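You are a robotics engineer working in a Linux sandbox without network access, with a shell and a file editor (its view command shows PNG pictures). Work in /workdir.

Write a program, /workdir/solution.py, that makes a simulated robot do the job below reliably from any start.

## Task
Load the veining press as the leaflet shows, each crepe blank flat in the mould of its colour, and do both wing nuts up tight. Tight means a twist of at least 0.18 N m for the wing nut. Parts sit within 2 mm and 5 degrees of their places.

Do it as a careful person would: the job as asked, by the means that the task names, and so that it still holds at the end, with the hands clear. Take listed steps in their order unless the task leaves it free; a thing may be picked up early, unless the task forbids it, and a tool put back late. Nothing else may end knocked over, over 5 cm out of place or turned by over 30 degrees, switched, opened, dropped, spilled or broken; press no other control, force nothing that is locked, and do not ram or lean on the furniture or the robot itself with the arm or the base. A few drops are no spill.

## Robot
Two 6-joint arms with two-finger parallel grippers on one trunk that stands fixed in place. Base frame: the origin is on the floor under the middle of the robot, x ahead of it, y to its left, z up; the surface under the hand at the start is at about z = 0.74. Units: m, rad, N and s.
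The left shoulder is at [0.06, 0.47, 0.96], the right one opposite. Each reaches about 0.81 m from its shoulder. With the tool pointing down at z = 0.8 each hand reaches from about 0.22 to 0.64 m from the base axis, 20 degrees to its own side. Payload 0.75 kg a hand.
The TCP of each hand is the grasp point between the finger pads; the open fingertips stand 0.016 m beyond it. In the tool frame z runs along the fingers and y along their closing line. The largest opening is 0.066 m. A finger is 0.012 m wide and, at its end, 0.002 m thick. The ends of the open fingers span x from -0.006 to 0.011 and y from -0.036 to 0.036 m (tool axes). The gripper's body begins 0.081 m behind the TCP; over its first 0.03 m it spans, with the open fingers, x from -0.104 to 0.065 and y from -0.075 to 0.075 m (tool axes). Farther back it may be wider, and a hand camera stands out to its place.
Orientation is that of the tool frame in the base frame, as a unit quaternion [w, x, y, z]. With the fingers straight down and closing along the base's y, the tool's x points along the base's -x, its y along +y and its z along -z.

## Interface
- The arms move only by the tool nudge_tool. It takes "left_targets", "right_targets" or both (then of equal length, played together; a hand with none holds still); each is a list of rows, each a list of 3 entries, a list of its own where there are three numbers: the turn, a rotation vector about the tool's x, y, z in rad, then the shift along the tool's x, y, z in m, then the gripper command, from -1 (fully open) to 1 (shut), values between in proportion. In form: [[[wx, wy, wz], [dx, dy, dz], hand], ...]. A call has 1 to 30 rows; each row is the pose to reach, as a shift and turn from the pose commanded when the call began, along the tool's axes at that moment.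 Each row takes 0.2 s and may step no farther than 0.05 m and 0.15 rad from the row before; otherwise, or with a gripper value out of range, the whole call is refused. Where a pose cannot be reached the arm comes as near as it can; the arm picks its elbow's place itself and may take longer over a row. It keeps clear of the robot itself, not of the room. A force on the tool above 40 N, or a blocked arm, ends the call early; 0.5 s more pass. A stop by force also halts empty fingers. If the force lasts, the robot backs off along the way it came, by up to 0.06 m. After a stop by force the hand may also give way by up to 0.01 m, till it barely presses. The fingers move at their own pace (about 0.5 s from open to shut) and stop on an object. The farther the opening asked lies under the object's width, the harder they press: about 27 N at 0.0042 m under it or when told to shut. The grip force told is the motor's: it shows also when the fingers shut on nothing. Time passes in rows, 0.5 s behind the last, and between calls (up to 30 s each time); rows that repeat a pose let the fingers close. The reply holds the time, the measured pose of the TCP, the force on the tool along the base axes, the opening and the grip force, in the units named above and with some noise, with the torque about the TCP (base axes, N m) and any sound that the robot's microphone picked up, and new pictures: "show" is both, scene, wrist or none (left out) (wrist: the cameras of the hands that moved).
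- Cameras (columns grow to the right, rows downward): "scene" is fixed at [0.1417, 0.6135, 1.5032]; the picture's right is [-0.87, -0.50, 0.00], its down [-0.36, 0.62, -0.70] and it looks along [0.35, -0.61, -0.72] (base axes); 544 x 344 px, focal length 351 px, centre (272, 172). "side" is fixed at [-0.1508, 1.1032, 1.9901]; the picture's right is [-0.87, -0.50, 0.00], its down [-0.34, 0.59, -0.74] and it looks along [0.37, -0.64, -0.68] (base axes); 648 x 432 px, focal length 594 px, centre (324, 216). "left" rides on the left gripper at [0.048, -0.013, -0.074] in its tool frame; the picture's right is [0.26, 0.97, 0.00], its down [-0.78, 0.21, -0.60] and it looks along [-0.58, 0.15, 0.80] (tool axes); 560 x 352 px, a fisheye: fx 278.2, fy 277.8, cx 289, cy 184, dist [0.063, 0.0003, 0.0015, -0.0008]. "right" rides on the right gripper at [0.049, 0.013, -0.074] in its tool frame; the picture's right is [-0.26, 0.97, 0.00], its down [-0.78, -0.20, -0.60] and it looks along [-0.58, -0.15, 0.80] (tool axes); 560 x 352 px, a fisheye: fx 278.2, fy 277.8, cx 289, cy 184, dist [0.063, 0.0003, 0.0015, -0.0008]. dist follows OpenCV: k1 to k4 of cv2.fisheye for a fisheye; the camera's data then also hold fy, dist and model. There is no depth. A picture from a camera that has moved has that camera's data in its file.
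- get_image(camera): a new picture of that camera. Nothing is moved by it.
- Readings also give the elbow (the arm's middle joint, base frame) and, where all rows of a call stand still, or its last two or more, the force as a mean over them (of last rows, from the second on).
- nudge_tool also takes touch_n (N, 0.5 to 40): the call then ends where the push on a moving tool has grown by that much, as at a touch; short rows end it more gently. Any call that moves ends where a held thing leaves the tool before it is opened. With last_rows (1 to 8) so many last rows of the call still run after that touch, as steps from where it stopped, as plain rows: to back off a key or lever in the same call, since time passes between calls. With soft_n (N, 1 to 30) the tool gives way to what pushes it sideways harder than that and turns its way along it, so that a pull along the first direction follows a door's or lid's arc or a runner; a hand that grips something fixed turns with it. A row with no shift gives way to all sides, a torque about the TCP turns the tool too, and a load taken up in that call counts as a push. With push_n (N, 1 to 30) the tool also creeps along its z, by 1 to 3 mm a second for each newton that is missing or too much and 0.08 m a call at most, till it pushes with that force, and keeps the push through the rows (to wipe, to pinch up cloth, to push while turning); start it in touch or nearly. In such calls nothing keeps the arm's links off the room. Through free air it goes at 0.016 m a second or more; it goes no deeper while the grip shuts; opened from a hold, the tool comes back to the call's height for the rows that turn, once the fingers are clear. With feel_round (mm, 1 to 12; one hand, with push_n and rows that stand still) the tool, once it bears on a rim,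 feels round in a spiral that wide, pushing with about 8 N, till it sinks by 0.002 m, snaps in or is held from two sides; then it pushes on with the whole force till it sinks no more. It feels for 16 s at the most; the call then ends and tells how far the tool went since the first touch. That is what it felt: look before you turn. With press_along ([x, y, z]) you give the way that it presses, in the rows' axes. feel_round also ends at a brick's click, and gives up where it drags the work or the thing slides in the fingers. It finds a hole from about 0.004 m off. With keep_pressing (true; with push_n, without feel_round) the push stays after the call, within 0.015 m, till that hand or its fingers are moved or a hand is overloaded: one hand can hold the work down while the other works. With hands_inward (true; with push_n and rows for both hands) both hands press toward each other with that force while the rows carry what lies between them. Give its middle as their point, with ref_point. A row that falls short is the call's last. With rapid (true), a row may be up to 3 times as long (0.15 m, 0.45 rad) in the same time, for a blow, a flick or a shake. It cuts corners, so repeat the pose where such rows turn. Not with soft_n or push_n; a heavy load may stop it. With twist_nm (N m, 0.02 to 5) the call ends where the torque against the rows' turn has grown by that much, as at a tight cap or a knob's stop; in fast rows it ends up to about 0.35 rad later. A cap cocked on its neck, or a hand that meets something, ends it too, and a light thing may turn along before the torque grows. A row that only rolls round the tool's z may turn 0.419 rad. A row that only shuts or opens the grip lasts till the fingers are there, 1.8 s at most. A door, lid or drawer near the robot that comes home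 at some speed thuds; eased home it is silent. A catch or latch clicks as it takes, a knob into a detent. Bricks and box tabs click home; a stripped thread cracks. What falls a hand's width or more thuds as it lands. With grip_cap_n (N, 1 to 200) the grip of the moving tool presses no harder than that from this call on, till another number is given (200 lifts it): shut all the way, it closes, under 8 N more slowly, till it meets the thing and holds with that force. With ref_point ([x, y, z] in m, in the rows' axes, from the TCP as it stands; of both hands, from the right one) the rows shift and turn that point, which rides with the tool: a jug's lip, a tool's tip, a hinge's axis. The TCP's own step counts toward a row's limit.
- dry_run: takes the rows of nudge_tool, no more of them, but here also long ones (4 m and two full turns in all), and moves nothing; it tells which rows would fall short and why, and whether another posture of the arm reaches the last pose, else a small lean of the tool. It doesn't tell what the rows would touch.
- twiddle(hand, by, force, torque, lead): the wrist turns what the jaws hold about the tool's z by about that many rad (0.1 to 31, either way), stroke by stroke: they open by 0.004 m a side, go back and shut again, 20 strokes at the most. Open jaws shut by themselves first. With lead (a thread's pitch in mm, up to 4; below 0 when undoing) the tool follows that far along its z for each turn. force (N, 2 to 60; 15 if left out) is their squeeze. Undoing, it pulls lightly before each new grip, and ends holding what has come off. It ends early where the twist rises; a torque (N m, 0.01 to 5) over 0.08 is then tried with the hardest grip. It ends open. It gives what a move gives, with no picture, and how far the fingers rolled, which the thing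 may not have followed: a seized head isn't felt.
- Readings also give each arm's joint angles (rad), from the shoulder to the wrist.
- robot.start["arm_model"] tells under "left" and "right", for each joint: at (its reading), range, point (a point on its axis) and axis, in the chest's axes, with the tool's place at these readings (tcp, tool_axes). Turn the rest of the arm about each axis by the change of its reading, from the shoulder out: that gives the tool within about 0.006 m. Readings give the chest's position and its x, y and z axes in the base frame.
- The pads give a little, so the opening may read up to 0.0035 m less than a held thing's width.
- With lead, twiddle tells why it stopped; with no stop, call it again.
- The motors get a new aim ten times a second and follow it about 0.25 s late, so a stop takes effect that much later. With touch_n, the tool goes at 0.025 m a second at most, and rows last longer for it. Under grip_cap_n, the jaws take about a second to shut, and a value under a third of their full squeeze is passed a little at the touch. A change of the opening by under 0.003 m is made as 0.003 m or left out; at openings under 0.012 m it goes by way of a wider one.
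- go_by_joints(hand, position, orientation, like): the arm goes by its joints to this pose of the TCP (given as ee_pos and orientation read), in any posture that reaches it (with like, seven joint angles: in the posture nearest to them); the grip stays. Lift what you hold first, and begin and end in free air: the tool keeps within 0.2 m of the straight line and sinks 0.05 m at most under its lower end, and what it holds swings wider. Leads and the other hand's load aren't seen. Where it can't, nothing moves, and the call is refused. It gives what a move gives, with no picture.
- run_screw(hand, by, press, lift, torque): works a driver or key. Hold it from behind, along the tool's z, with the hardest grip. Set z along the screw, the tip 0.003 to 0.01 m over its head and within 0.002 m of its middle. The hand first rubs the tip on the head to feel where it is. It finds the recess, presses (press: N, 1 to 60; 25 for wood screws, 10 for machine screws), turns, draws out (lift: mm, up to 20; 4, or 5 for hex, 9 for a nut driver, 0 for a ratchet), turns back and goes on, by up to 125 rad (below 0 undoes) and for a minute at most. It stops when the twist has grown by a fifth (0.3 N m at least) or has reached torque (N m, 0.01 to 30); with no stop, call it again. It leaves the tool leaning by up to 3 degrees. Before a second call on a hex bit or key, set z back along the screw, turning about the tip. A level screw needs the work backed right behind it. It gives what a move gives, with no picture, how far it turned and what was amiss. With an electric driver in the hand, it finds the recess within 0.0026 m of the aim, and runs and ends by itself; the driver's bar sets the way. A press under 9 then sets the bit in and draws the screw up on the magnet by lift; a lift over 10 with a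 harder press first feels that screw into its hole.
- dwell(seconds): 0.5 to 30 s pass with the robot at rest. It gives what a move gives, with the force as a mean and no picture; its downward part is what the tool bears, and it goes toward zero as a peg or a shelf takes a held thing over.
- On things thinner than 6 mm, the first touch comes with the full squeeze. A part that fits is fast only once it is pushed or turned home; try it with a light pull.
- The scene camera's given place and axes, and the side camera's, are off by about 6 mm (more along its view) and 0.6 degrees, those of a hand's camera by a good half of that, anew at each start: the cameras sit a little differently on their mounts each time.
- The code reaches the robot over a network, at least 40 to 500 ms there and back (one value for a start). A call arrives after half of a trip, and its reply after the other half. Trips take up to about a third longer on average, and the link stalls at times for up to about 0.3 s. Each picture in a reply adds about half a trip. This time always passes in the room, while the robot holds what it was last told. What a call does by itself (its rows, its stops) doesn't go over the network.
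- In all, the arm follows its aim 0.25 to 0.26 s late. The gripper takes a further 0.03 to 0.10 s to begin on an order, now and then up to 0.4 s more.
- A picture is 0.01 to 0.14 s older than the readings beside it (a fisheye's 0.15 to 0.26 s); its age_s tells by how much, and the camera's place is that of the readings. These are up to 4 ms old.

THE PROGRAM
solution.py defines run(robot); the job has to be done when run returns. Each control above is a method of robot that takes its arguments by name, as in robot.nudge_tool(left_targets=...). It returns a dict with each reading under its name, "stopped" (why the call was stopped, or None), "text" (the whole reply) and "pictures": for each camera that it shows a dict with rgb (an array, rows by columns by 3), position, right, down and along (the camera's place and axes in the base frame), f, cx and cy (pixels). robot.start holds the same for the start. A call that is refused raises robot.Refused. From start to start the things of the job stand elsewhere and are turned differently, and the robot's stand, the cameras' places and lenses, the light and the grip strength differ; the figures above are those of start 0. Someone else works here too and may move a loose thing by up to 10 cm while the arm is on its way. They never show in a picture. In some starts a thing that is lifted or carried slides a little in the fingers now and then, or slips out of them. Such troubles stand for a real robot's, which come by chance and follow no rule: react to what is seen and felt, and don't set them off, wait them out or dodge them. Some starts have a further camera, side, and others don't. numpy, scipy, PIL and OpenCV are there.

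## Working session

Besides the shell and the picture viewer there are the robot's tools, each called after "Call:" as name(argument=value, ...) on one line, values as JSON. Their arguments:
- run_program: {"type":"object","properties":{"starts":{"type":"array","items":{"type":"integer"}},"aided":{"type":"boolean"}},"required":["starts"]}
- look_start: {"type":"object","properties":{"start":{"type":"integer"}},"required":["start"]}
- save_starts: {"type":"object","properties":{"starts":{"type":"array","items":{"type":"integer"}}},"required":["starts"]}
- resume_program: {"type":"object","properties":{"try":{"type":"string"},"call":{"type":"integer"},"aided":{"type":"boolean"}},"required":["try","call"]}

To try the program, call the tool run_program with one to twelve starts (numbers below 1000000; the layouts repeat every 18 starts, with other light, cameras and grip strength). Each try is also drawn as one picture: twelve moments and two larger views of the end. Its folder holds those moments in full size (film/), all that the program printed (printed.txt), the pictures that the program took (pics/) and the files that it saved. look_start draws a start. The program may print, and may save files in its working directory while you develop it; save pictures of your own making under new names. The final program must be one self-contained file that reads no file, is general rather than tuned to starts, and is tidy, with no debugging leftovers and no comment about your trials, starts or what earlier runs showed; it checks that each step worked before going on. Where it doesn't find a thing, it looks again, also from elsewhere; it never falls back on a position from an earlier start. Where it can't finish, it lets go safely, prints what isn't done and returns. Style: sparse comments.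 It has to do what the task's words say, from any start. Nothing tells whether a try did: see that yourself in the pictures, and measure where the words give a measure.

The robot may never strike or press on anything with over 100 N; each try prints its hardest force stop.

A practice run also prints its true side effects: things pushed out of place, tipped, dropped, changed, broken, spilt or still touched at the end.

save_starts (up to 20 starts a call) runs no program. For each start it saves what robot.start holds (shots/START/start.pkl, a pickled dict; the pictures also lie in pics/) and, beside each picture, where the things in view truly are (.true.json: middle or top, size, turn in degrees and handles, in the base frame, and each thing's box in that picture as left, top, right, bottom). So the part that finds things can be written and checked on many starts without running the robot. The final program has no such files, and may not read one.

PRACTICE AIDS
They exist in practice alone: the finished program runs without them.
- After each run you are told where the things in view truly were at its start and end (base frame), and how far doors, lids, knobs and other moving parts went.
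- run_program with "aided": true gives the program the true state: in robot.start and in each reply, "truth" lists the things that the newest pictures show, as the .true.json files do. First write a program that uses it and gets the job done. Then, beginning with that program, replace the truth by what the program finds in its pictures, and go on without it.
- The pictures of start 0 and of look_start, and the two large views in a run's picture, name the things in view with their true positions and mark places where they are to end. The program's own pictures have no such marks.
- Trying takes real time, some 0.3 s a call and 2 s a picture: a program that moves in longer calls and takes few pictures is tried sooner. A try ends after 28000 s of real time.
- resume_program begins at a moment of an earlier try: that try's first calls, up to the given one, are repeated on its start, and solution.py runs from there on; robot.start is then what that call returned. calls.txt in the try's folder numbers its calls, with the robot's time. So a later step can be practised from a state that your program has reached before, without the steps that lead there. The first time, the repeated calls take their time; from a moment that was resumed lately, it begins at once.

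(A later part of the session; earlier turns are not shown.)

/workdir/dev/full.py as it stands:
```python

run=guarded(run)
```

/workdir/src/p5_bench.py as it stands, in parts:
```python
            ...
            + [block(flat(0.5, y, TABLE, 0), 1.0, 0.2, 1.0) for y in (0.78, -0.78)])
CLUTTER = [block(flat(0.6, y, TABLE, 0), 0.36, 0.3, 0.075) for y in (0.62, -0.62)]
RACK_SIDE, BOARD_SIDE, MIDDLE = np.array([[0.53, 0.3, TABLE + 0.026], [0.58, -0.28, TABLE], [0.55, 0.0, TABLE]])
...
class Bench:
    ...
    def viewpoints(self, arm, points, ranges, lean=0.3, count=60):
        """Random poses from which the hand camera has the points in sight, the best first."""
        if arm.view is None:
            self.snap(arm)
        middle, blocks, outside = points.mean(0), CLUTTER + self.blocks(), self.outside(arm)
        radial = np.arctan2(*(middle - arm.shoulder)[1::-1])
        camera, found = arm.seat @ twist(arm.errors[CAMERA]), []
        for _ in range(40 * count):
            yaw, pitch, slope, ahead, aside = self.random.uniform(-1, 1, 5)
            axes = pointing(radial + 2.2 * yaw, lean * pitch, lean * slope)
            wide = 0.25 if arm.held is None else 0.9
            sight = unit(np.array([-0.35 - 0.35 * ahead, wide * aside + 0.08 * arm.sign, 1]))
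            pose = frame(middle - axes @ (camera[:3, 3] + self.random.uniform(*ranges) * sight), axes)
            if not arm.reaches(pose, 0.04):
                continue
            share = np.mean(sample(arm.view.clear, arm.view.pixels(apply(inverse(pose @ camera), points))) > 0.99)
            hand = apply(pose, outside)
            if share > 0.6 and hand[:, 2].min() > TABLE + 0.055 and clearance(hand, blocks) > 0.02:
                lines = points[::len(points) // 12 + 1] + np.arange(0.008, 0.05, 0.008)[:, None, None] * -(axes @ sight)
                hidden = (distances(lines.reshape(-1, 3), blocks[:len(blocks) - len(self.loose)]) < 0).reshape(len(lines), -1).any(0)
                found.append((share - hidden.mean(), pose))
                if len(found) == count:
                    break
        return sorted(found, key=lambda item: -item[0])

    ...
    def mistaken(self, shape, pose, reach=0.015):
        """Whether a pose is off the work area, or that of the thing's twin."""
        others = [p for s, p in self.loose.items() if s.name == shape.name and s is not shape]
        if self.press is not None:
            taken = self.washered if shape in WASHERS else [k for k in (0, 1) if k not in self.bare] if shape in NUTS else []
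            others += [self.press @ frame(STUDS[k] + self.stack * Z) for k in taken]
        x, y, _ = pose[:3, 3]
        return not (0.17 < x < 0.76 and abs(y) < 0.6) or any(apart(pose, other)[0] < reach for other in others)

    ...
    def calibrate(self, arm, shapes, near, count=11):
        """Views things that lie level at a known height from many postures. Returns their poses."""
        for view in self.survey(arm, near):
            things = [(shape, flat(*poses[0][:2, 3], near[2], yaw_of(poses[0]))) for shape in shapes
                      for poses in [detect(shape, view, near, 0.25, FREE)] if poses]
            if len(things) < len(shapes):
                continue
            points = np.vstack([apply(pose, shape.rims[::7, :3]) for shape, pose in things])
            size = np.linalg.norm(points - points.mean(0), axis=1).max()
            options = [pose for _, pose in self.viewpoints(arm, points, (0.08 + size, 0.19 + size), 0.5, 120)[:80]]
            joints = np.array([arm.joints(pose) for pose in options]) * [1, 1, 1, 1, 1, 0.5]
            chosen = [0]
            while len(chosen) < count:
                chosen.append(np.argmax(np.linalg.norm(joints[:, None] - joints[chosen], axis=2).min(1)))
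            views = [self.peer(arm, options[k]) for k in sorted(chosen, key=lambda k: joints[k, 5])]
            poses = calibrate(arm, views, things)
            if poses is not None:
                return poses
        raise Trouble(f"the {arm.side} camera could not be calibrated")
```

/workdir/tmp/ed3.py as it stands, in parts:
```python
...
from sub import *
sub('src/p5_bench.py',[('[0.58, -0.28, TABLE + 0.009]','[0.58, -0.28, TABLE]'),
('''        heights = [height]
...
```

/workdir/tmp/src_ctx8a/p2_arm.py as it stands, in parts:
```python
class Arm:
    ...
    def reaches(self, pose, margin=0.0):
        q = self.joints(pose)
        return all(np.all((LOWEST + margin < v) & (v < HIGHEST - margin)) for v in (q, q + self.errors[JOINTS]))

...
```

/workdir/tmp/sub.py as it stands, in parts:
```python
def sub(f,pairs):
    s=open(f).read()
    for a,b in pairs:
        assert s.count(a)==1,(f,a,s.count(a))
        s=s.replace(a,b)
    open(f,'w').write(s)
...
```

View /workdir/tmp/a1.png

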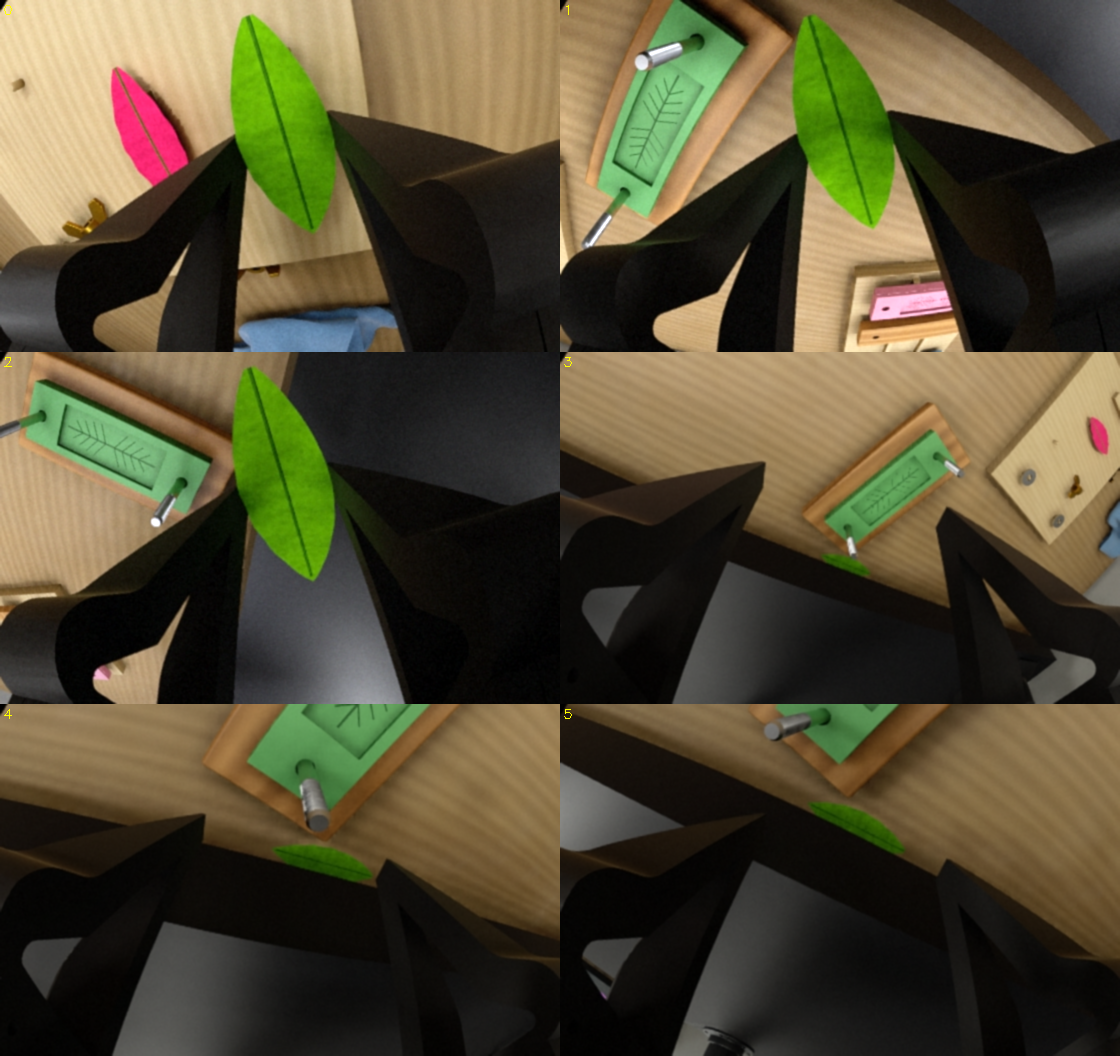

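```bash
cd /workdir; cat > tmp/ed.py <<'E'
import sys;sys.path.insert(0,'/workdir/tmp')
from sub import *
sub('src/p5_bench.py',[
("""            if not arm.reaches(pose, 0.04):
                continue
""","""            if not arm.reaches(pose, 0.04) or arm.held is not None and (pose @ arm.held[1])[0, 3] < TABLE_EDGE + 0.12:
                continue
"""),
("CLUTTER = [","TABLE_EDGE = 0.16\nCLUTTER = ["),
("not (0.17 < x < 0.76","not (TABLE_EDGE < x < 0.76"),
("""            joints = np.array([arm.joints(pose) for pose in options])""","""            if len(options) < count:
                continue
            joints = np.array([arm.joints(pose) for pose in options])"""),
])
E
python3 tmp/ed.py; ./build.sh dev/dbg.py dev/setup.py dev/full.py; head -12 runs/058_start10/dbg.txt | cut -c1-200; sed -n '/put_nut_0/,/put_nut_1/p' runs/058_start9/dbg.txt | head -24 | cut -c1-170;  sed -n '/stack_plate_petal/,/stack_plate_cover/p' runs/058_start4/dbg.txt | sed -n '/TRUTH/,$p' | head -8 | cut -c1-170; grep -B4 -A4 "missed the leaf" runs/058_start14/dbg.txt | cut -c1-170
```

```text
  71 #33 calibrate right ['(575.9 -196.2 740.0 yaw 90.7 tilt 0.0 roll 0)'] typ 0.99 [ 0.    6.56 -1.22 44.58 25.64 10.84] [ 1.61  1.56 -4.01]
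  80 #35 !! ERROR Traceback (most recent call last):
  File "solution.py", line 2138, in st
    try: step(*a)
         ~~~~^^^^
  File "solution.py", line 1838, in survey_right
    self.press, = self.calibrate(arm, [PRESS], MIDDLE, 7)
                  ~~~~~~~~~~~~~~^^^^^^^^^^^^^^^^^^^^^^^^^
  File "solution.py", line 2081, in _c
    r=_cal(self,arm,*a);D('calibrate',arm.side,[P6(p) for p in r],'typ %.2f'%arm.typical,arm.errors[:6]*1e3,arm.errors[17:20]*1e3);return r
  File "solution.py", line 1243, in calibrate
    joints = np.array([arm.joints(pose) for pose in options]) * [1, 1, 1, 1, 1, 0.5]
1552 #810 == put_nut_0 OK
1569 #818 measure right wing nut -> (670.6 -152.0 753.0 yaw 155.6 tilt 122.0 roll 0)
1579 #822 measure right blank board -> (528.3 -280.5 740.0 yaw -84.5 tilt 0.0 roll -0)
1592 #830 drag right -> (-12.9 3.1 -4.0 yaw -0.3 tilt 0.6 roll 1)
1602 #835 measure right blank board -> (508.4 -283.8 740.0 yaw -87.1 tilt 0.0 roll -0)
1619 #843 measure right wing nut -> (670.0 -151.9 752.9 yaw 155.7 tilt 122.0 roll 0)
1619 #843 shove wing nut right toolz [ 0.4   0.47 -0.79] by [-59.09  11.9    0.  ]
1661 #864 measure right wing nut -> None
1683 #872 measure right wing nut -> (672.5 -150.5 753.2 yaw 154.9 tilt 122.0 roll -0)
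1683 #872 find right wing nut -> (672.5 -150.5 753.2 yaw 154.9 tilt 122.0 roll -0)
1683 #872 shove wing nut right toolz [ 0.55  0.1  -0.83] by [-32.7   16.47   0.  ]
1721 #890 measure right wing nut -> None
1743 #899 measure right wing nut -> (667.4 -153.9 748.0 yaw 148.5 tilt 90.0 roll -19)
1743 #899 find right wing nut -> (667.4 -153.9 748.0 yaw 148.5 tilt 90.0 roll -19)
1743 #899 pick wing nut at (667.4 -153.9 748.0 yaw 148.5 tilt 90.0 roll -19) toolz [ 0.47  0.2  -0.86] tooly [-0.47 -0.77 -0.43] seat [ 0.79  5.4  13.51]
1762 #909    held wing nut m 0.67 moved [-1.41 -0.87  4.14  4.55 -8.37  1.3 ]
1762 #909    picked open 11.2 vs plan [-1.9   0.14  4.    3.94 -9.04  1.49]
1768 #912    held wing nut m 0.91 moved [ 1.36  0.29 -2.7  -0.86  3.97 -2.71]
1772 #914 measure right pressure plate -> (314.1 -11.8 804.0 yaw 168.2 tilt 0.0 roll 0)
1772 #914 locate_top right (314.1 -11.8 740.0 yaw 168.2 tilt 0.0 roll 0) moved [-0.41  1.27  0.94] strain -0.003
1772 #914 setting_down nut (314.1 -11.8 821.8 yaw -169.7 tilt 28.4 roll 1) toolz [-0.12  0.88 -0.45] q [0.76 0.61 1.92 1.85 0.82 2.31]
1792 #924 put_aside right -> None
1810 #931 measure right wing nut -> (316.0 -15.6 817.3 yaw 19.3 tilt 0.0 roll 0)
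1810 #931 pick wing nut at (316.0 -15.6 817.3 yaw 19.3 tilt 0.0 roll 0) toolz [ 0.  0. -1.] tooly [-0.33  0.94  0.  ] seat [ 0.  0. 19.]
 875 #434 TRUTH [('veining pres', [317.0, -36.0, 788.0], -8.0, 0), ('petal mould', [316.0, -37.0, 783.0], 172.0, 0), ('wired petal ', [316.0, -37.0, 787.0], -8.0, 0)]
 894 #440 measure left cover mould -> (679.9 250.8 765.7 yaw 89.1 tilt 0.1 roll -0)
 894 #440 shove cover mould left toolz [ 0.34 -0.19 -0.92] by [-61.63  35.72   0.  ]
 924 #456 measure left cover mould -> (625.9 280.6 765.8 yaw 88.7 tilt 0.2 roll -0)
 924 #456 pick cover mould at (625.9 280.6 765.8 yaw 88.7 tilt 0.2 roll -0) toolz [-0.   -0.1  -0.99] tooly [-1.    0.02  0.  ] seat [15.22  0.   14.51]
 946 #471    held cover mould m 0.99 moved [ 1.02  1.99 -1.05  0.13  0.48 -0.37]
 946 #471    picked open 49.1 vs plan [ 1.22 -0.32 -2.09  0.25  0.66 -0.42]
 962 #476 locate_press left (315.6 -36.6 740.0 yaw 173.3 tilt 0.0 roll -0) moved [ 0.5  -2.75  0.68] strain 0.007
 778 #303 measure left leaf mould -> (309.9 0.6 762.5 yaw -20.0 tilt 0.2 roll -0)
 778 #303 == stack_plate_leaf_mould OK
 794 #308 measure right leaf blank -> (635.5 -304.1 766.9 yaw -81.9 tilt 1.0 roll 0)
 794 #308 pick leaf blank at (635.5 -304.1 766.9 yaw -81.9 tilt 1.0 roll 0) toolz [ 0.02 -0.   -1.  ] tooly [0.99 0.14 0.02] seat [ 0.  0. 14.]
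 832 #330 !! TROUBLE the fingers missed the leaf blank
 835 #333 recover right -> None
 846 #339 measure right leaf blank -> (639.8 -302.5 766.6 yaw -82.2 tilt 2.0 roll 2)
 846 #339 pick leaf blank at (639.8 -302.5 766.6 yaw -82.2 tilt 2.0 roll 2) toolz [ 0.01  0.08 -1.  ] tooly [0.99 0.14 0.02] seat [-0.3  -0.   13.96]
 868 #352    held leaf blank m 0.84 moved [ 1.01 -0.64 -1.37  0.44 -0.37 -0.16]
```

Call:
run_program(starts=[2,6,7,8,11,15], aided=true)

```text
start 2: the simulator could not run this start; take another

start 6: the program ran to its end; ended at 2366 s after 1169 calls; force stops 0; side effects: none; picture: runs/059_start6/film.png
truly, at the start (base frame, m): veining press base middle [0.506, -0.053, 0.788], turned -166.0 degrees; leaf mould middle [0.571, 0.263, 0.773], turned -76.0 degrees; wired leaf blank middle [0.684, -0.303, 0.767], turned -93.0 degrees; petal mould middle [0.424, 0.225, 0.773], turned -76.0 degrees; wired petal blank middle [0.619, -0.3, 0.767], turned -93.0 degrees; cover mould middle [0.645, 0.281, 0.773], turned -76.0 degrees; pressure plate middle [0.497, 0.244, 0.773], turned -76.0 degrees; thick washer middle [0.487, -0.234, 0.767], turned -93.0 degrees; thick washer middle [0.481, -0.354, 0.767], turned -93.0 degrees; wing nut middle [0.615, -0.173, 0.748], turned -40.0 degrees; wing nut middle [0.531, -0.396, 0.766], turned 170.0 degrees; blank board middle [0.584, -0.298, 0.755], turned -93.0 degrees; blue linen napkin middle [0.527, -0.61, 0.76], its own corners [[0.514, -0.612, 0.741], [0.455, -0.666, 0.741], [0.544, -0.642, 0.787], [0.643, -0.587, 0.741]], 16% lying open; mould board middle [0.534, 0.253, 0.753], turned -76.0 degrees
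truly, at the end (base frame, m): veining press base middle [0.311, 0.006, 0.788], turned 162.0 degrees; leaf mould middle [0.311, 0.006, 0.769], turned 162.0 degrees; wired leaf blank middle [0.312, 0.006, 0.773], turned -18.0 degrees; petal mould middle [0.311, 0.007, 0.783], turned 163.0 degrees; wired petal blank middle [0.311, 0.007, 0.787], turned -18.0 degrees; cover mould middle [0.311, 0.006, 0.797], turned 162.0 degrees; pressure plate middle [0.311, 0.006, 0.811], turned 162.0 degrees; thick washer middle [0.248, 0.026, 0.819], turned 59.0 degrees; thick washer middle [0.374, -0.014, 0.819], turned 36.0 degrees; wing nut middle [0.374, -0.014, 0.831], turned -11.0 degrees; wing nut middle [0.248, 0.026, 0.831], turned 7.0 degrees; mould board middle [0.534, 0.253, 0.753], turned -76.0 degrees; blank board middle [0.579, -0.298, 0.755], turned -97.0 degrees; yellow t-shirt middle [0.568, 0.568, 0.775], its own corners (two of the hem, then the upper outer ends) [[0.628, 0.593, 0.741], [0.578, 0.546, 0.741], [0.464, 0.58, 0.742], [0.544, 0.608, 0.741]], the middle of its top edge [0.553, 0.589, 0.817], 17% lying open; blue linen napkin middle [0.527, -0.61, 0.76], its own corners [[0.514, -0.612, 0.741], [0.455, -0.666, 0.741], [0.544, -0.642, 0.787], [0.643, -0.587, 0.741]], 16% lying open
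Done.

start 7: the simulator could not run this start; take another

start 8: the program did not end by itself; ended at 1151 s after 444 calls; force stops 0; side effects: none; picture: runs/059_start8/film.png
truly, at the start (base frame, m): veining press base middle [0.581, 0.029, 0.788], turned 179.0 degrees; leaf mould middle [0.557, 0.275, 0.773], turned -78.0 degrees; wired leaf blank middle [0.676, -0.292, 0.767], turned -84.0 degrees; petal mould middle [0.408, 0.244, 0.773], turned -78.0 degrees; wired petal blank middle [0.612, -0.298, 0.767], turned -84.0 degrees; cover mould middle [0.631, 0.291, 0.773], turned -78.0 degrees; pressure plate middle [0.482, 0.26, 0.773], turned -78.0 degrees; thick washer middle [0.472, -0.251, 0.767], turned -84.0 degrees; thick washer middle [0.483, -0.371, 0.767], turned -84.0 degrees; wing nut middle [0.714, -0.369, 0.766], turned -135.0 degrees; wing nut middle [0.55, -0.407, 0.766], turned -66.0 degrees; blank board middle [0.577, -0.301, 0.755], turned -84.0 degrees; blue linen napkin middle [0.527, -0.61, 0.76], its own corners [[0.514, -0.612, 0.741], [0.455, -0.666, 0.741], [0.544, -0.642, 0.787], [0.643, -0.587, 0.741]], 16% lying open; mould board middle [0.519, 0.267, 0.753], turned -78.0 degrees
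truly, at the end (base frame, m): veining press base middle [0.581, 0.029, 0.788], turned 179.0 degrees; leaf mould middle [0.557, 0.275, 0.773], turned -78.0 degrees; wired leaf blank middle [0.676, -0.292, 0.767], turned -84.0 degrees; petal mould middle [0.408, 0.244, 0.773], turned -78.0 degrees; wired petal blank middle [0.612, -0.298, 0.767], turned -84.0 degrees; cover mould middle [0.631, 0.291, 0.773], turned -78.0 degrees; pressure plate middle [0.482, 0.26, 0.773], turned -78.0 degrees; thick washer middle [0.472, -0.251, 0.767], turned -84.0 degrees; thick washer middle [0.483, -0.371, 0.767], turned -84.0 degrees; wing nut middle [0.714, -0.369, 0.766], turned -135.0 degrees; wing nut middle [0.55, -0.407, 0.766], turned -66.0 degrees; yellow t-shirt middle [0.568, 0.568, 0.775], its own corners (two of the hem, then the upper outer ends) [[0.628, 0.593, 0.741], [0.578, 0.546, 0.741], [0.464, 0.58, 0.742], [0.544, 0.608, 0.741]], the middle of its top edge [0.553, 0.589, 0.817], 17% lying open; mould board middle [0.519, 0.267, 0.753], turned -78.0 degrees; blue linen napkin middle [0.527, -0.61, 0.76], its own corners [[0.514, -0.612, 0.741], [0.455, -0.666, 0.741], [0.544, -0.642, 0.787], [0.643, -0.587, 0.741]], 16% lying open; blank board middle [0.577, -0.301, 0.755], turned -84.0 degrees
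Trouble: the press has been moved
Trouble: the press has been moved
Trouble: the press has been moved
Trouble: the press has been moved
Trouble: the press has been moved
Trouble: the press has been moved

start 11: the program ran to its end; ended at 2227 s after 742 calls; force stops 0; side effects: none; picture: runs/059_start11/film.png
truly, at the start (base frame, m): veining press base middle [0.53, -0.037, 0.788], turned 9.0 degrees; leaf mould middle [0.593, 0.287, 0.773], turned -89.0 degrees; wired leaf blank middle [0.675, -0.351, 0.767], turned -99.0 degrees; petal mould middle [0.441, 0.284, 0.773], turned -89.0 degrees; wired petal blank middle [0.61, -0.341, 0.767], turned -99.0 degrees; cover mould middle [0.669, 0.288, 0.773], turned -89.0 degrees; pressure plate middle [0.517, 0.285, 0.773], turned -89.0 degrees; thick washer middle [0.487, -0.26, 0.767], turned -99.0 degrees; thick washer middle [0.468, -0.379, 0.767], turned -99.0 degrees; wing nut middle [0.596, -0.433, 0.766], turned 122.0 degrees; wing nut middle [0.518, -0.328, 0.766], turned 93.0 degrees; mould board middle [0.555, 0.286, 0.753], turned -89.0 degrees; blank board middle [0.576, -0.335, 0.755], turned -99.0 degrees
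truly, at the end (base frame, m): veining press base middle [0.53, -0.037, 0.788], turned 9.0 degrees; leaf mould middle [0.593, 0.287, 0.773], turned -89.0 degrees; wired leaf blank middle [0.675, -0.351, 0.767], turned -99.0 degrees; petal mould middle [0.441, 0.284, 0.773], turned -89.0 degrees; wired petal blank middle [0.61, -0.341, 0.767], turned -99.0 degrees; cover mould middle [0.669, 0.288, 0.773], turned -89.0 degrees; pressure plate middle [0.517, 0.285, 0.773], turned -89.0 degrees; thick washer middle [0.487, -0.26, 0.767], turned -99.0 degrees; thick washer middle [0.468, -0.379, 0.767], turned -99.0 degrees; wing nut middle [0.596, -0.433, 0.766], turned 122.0 degrees; wing nut middle [0.518, -0.328, 0.766], turned 93.0 degrees; mould board middle [0.555, 0.286, 0.753], turned -89.0 degrees; blank board middle [0.576, -0.335, 0.755], turned -99.0 degrees; yellow t-shirt middle [0.568, 0.568, 0.775], its own corners (two of the hem, then the upper outer ends) [[0.628, 0.593, 0.741], [0.578, 0.546, 0.741], [0.464, 0.58, 0.742], [0.544, 0.608, 0.741]], the middle of its top edge [0.552, 0.589, 0.817], 17% lying open; blue linen napkin middle [0.527, -0.61, 0.76], its own corners [[0.515, -0.612, 0.741], [0.455, -0.666, 0.741], [0.544, -0.642, 0.787], [0.643, -0.587, 0.741]], 16% lying open
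Trouble: the press has been moved
Trouble: the press has been moved
Trouble: the press has been moved
Trouble: the press has been moved
Trouble: the press has been moved
Trouble: the press has been moved
Trouble: the press has been moved
Trouble: the press has been moved
Trouble: the press has been moved
Trouble: the press has been moved
Trouble: the press has been moved
Trouble: the press has been moved
Not done: survey of the moulds, press within reach, blanks within reach, leaf mould, leaf blank, petal mould, petal blank, cover mould, pressure plate, first washer, second washer, first wing nut, second wing nut, check of the first wing nut, blank board back in its place

start 15: the program ran to its end; ended at 2581 s after 1281 calls; force stops 0; side effects: none; picture: runs/059_start15/film.png
truly, at the start (base frame, m): veining press base middle [0.572, 0.102, 0.788], turned 16.0 degrees; leaf mould middle [0.56, 0.353, 0.773], turned -71.0 degrees; wired leaf blank middle [0.685, -0.195, 0.767], turned -87.0 degrees; petal mould middle [0.417, 0.302, 0.773], turned -71.0 degrees; wired petal blank middle [0.62, -0.198, 0.767], turned -87.0 degrees; cover mould middle [0.632, 0.378, 0.773], turned -71.0 degrees; pressure plate middle [0.489, 0.328, 0.773], turned -71.0 degrees; thick washer middle [0.483, -0.145, 0.767], turned -87.0 degrees; thick washer middle [0.488, -0.265, 0.767], turned -87.0 degrees; wing nut middle [0.538, -0.315, 0.752], turned -166.0 degrees; wing nut middle [0.539, -0.238, 0.766], turned -163.0 degrees; blank board middle [0.585, -0.2, 0.755], turned -87.0 degrees; mould board middle [0.525, 0.34, 0.753], turned -71.0 degrees; blue linen napkin middle [0.527, -0.51, 0.76], its own corners [[0.514, -0.512, 0.741], [0.455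, -0.566, 0.741], [0.544, -0.542, 0.787], [0.643, -0.487, 0.741]], 16% lying open
truly, at the end (base frame, m): veining press base middle [0.292, -0.024, 0.788], turned -18.0 degrees; leaf mould middle [0.292, -0.024, 0.769], turned 161.0 degrees; wired leaf blank middle [0.293, -0.024, 0.773], turned -19.0 degrees; petal mould middle [0.291, -0.023, 0.783], turned 161.0 degrees; wired petal blank middle [0.292, -0.024, 0.787], turned -19.0 degrees; cover mould middle [0.292, -0.025, 0.797], turned 162.0 degrees; pressure plate middle [0.292, -0.024, 0.811], turned 162.0 degrees; thick washer middle [0.229, -0.003, 0.819], turned 34.0 degrees; thick washer middle [0.354, -0.045, 0.819], turned 19.0 degrees; wing nut middle [0.354, -0.045, 0.831], turned -159.0 degrees; wing nut middle [0.229, -0.003, 0.831], turned 3.0 degrees; blue linen napkin middle [0.527, -0.51, 0.76], its own corners [[0.514, -0.512, 0.741], [0.455, -0.566, 0.741], [0.544, -0.542, 0.787], [0.643, -0.487, 0.741]], 16% lying open; mould board middle [0.525, 0.34, 0.753], turned -71.0 degrees; blank board middle [0.581, -0.196, 0.755], turned -97.0 degrees; yellow t-shirt middle [0.568, 0.668, 0.775], its own corners (two of the hem, then the upper outer ends) [[0.628, 0.693, 0.741], [0.578, 0.646, 0.741], [0.464, 0.68, 0.742], [0.544, 0.708, 0.741]], the middle of its top edge [0.553, 0.689, 0.817], 17% lying open
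Trouble: the petal blank is not in the fingers as it was
Trouble: a wing nut has tipped in the fingers
Done.
```

```bash
cd /workdir; free -g; nproc; df -h . | tail -1; du -sh runs; head -14 runs/059_start8/dbg.txt | cut -c1-220; tail -3 runs/059_start8/dbg.txt | cut -c1-220; cat runs/059_start8/printed.txt | tail -3;echo; head -14 runs/059_start11/dbg.txt | cut -c1-220; ls runs/059_start2 runs/059_start7
```

```text
               total        used        free      shared  buff/cache   available
Mem:               3           0           3           0           0           3
Swap:              0           0           0
2
/dev/vda        252G  6.8G   75G   9% /
5.4G	runs
  61 #31 calibrate right ['(564.9 -286.6 740.0 yaw 96.9 tilt 0.0 roll 0)'] typ 0.85 [ 0.01 -2.11 -8.41 70.76 64.52 -0.8 ] [-0.76  8.13  5.72]
 102 #50 calibrate right ['(560.1 43.5 740.0 yaw 0.8 tilt 0.0 roll 0)'] typ 0.76 [-0.04 -1.34 -9.   70.64 64.97  0.94] [0.59 5.66 7.71]
 102 #50 == survey_right OK
 122 #59 measure right wing nut -> (710.3 -360.1 766.4 yaw -136.9 tilt 90.8 roll 10)
 122 #59 find right wing nut -> (710.3 -360.1 766.4 yaw -136.9 tilt 90.8 roll 10)
 142 #67 measure right wing nut -> (548.8 -388.8 766.3 yaw -64.4 tilt 90.0 roll 2)
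 142 #67 find right wing nut -> (548.8 -388.8 766.3 yaw -64.4 tilt 90.0 roll 2)
 142 #67 == note_nuts OK
 155 #71 measure right press base -> (559.5 43.7 740.0 yaw 1.0 tilt 0.0 roll 0)
 155 #71 locate_top right (559.5 43.7 740.0 yaw 1.0 tilt 0.0 roll 0) moved [-0.57  0.18  0.23] strain 0.215
 216 #102 calibrate left ['(420.8 251.0 766.0 yaw 103.0 tilt 0.0 roll 0)', '(569.3 285.2 766.0 yaw 103.0 tilt 0.0 roll 0)', '(643.6 302.4 766.0 yaw 103.0 tilt 0.0 roll 0)'] typ 0.97 [ -0.     1.03  -7.24  55.31 -30.1   -
 259 #121 calibrate left ['(597.4 39.6 740.0 yaw 0.6 tilt 0.0 roll 0)'] typ 0.88 [  0.01   2.43  -8.26  55.14 -29.61  -5.81] [1.25 5.09 4.14]
 259 #121 !! TROUBLE the press has been moved
 264 #124 recover left -> None
1067 #410 recover left -> None
1084 #415 measure right press base -> (560.5 43.7 740.0 yaw 1.2 tilt 0.0 roll 0)
1084 #415 locate_top right (560.5 43.7 740.0 yaw 1.2 tilt 0.0 roll 0) moved [0.58 0.07 0.37] strain 0.216
Trouble: the press has been moved
Trouble: the press has been moved
Trouble: the press has been moved

  66 #32 calibrate right ['(587.1 -348.3 740.0 yaw 79.9 tilt 0.0 roll 0)'] typ 0.96 [  0.    -6.43  -3.56 -66.79 -31.83 -22.17] [-0.23  0.29  9.12]
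 105 #51 calibrate right ['(546.8 -48.5 740.0 yaw 8.3 tilt 0.0 roll 0)'] typ 0.80 [  0.01  -3.16  -4.91 -66.93 -32.   -17.67] [ 0.42 -0.45  7.6 ]
 105 #51 == survey_right OK
 127 #59 measure right wing nut -> (596.3 -452.3 765.4 yaw 120.4 tilt 90.0 roll 0)
 127 #59 find right wing nut -> (596.3 -452.3 765.4 yaw 120.4 tilt 90.0 roll 0)
 144 #67 measure right wing nut -> (519.5 -340.1 765.9 yaw 91.8 tilt 90.3 roll 1)
 144 #67 find right wing nut -> (519.5 -340.1 765.9 yaw 91.8 tilt 90.3 roll 1)
 144 #67 == note_nuts OK
 156 #71 measure right press base -> (546.8 -48.5 740.0 yaw 8.2 tilt 0.0 roll 0)
 156 #71 locate_top right (546.8 -48.5 740.0 yaw 8.2 tilt 0.0 roll 0) moved [-0.04  0.02 -0.12] strain 0.151
 224 #103 calibrate left ['(441.5 293.5 766.0 yaw 92.0 tilt 0.0 roll 0)', '(593.4 298.9 766.0 yaw 92.0 tilt 0.0 roll 0)', '(669.2 301.6 766.0 yaw 92.0 tilt 0.0 roll 0)'] typ 0.94 [ 0.01  0.83 -4.26 64.59 25.13 -8.17] [0.
 265 #122 calibrate left ['(535.5 -25.4 740.0 yaw 10.5 tilt 0.0 roll 0)'] typ 0.87 [ 0.01  1.08 -4.26 64.63 24.96 -8.93] [-0.31  3.63  0.58]
 265 #122 !! TROUBLE the press has been moved
 271 #125 recover left -> None
runs/059_start2:
bring_board.pkl
bring_press.pkl
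dbg.txt
note_nuts.pkl
pics
printed.txt
solution.py
stack_plate_leaf_mould.pkl
survey_left.pkl
survey_right.pkl

runs/059_start7:
bring_press.pkl
dbg.txt
note_nuts.pkl
pics
printed.txt
solution.py
survey_left.pkl
survey_right.pkl
```

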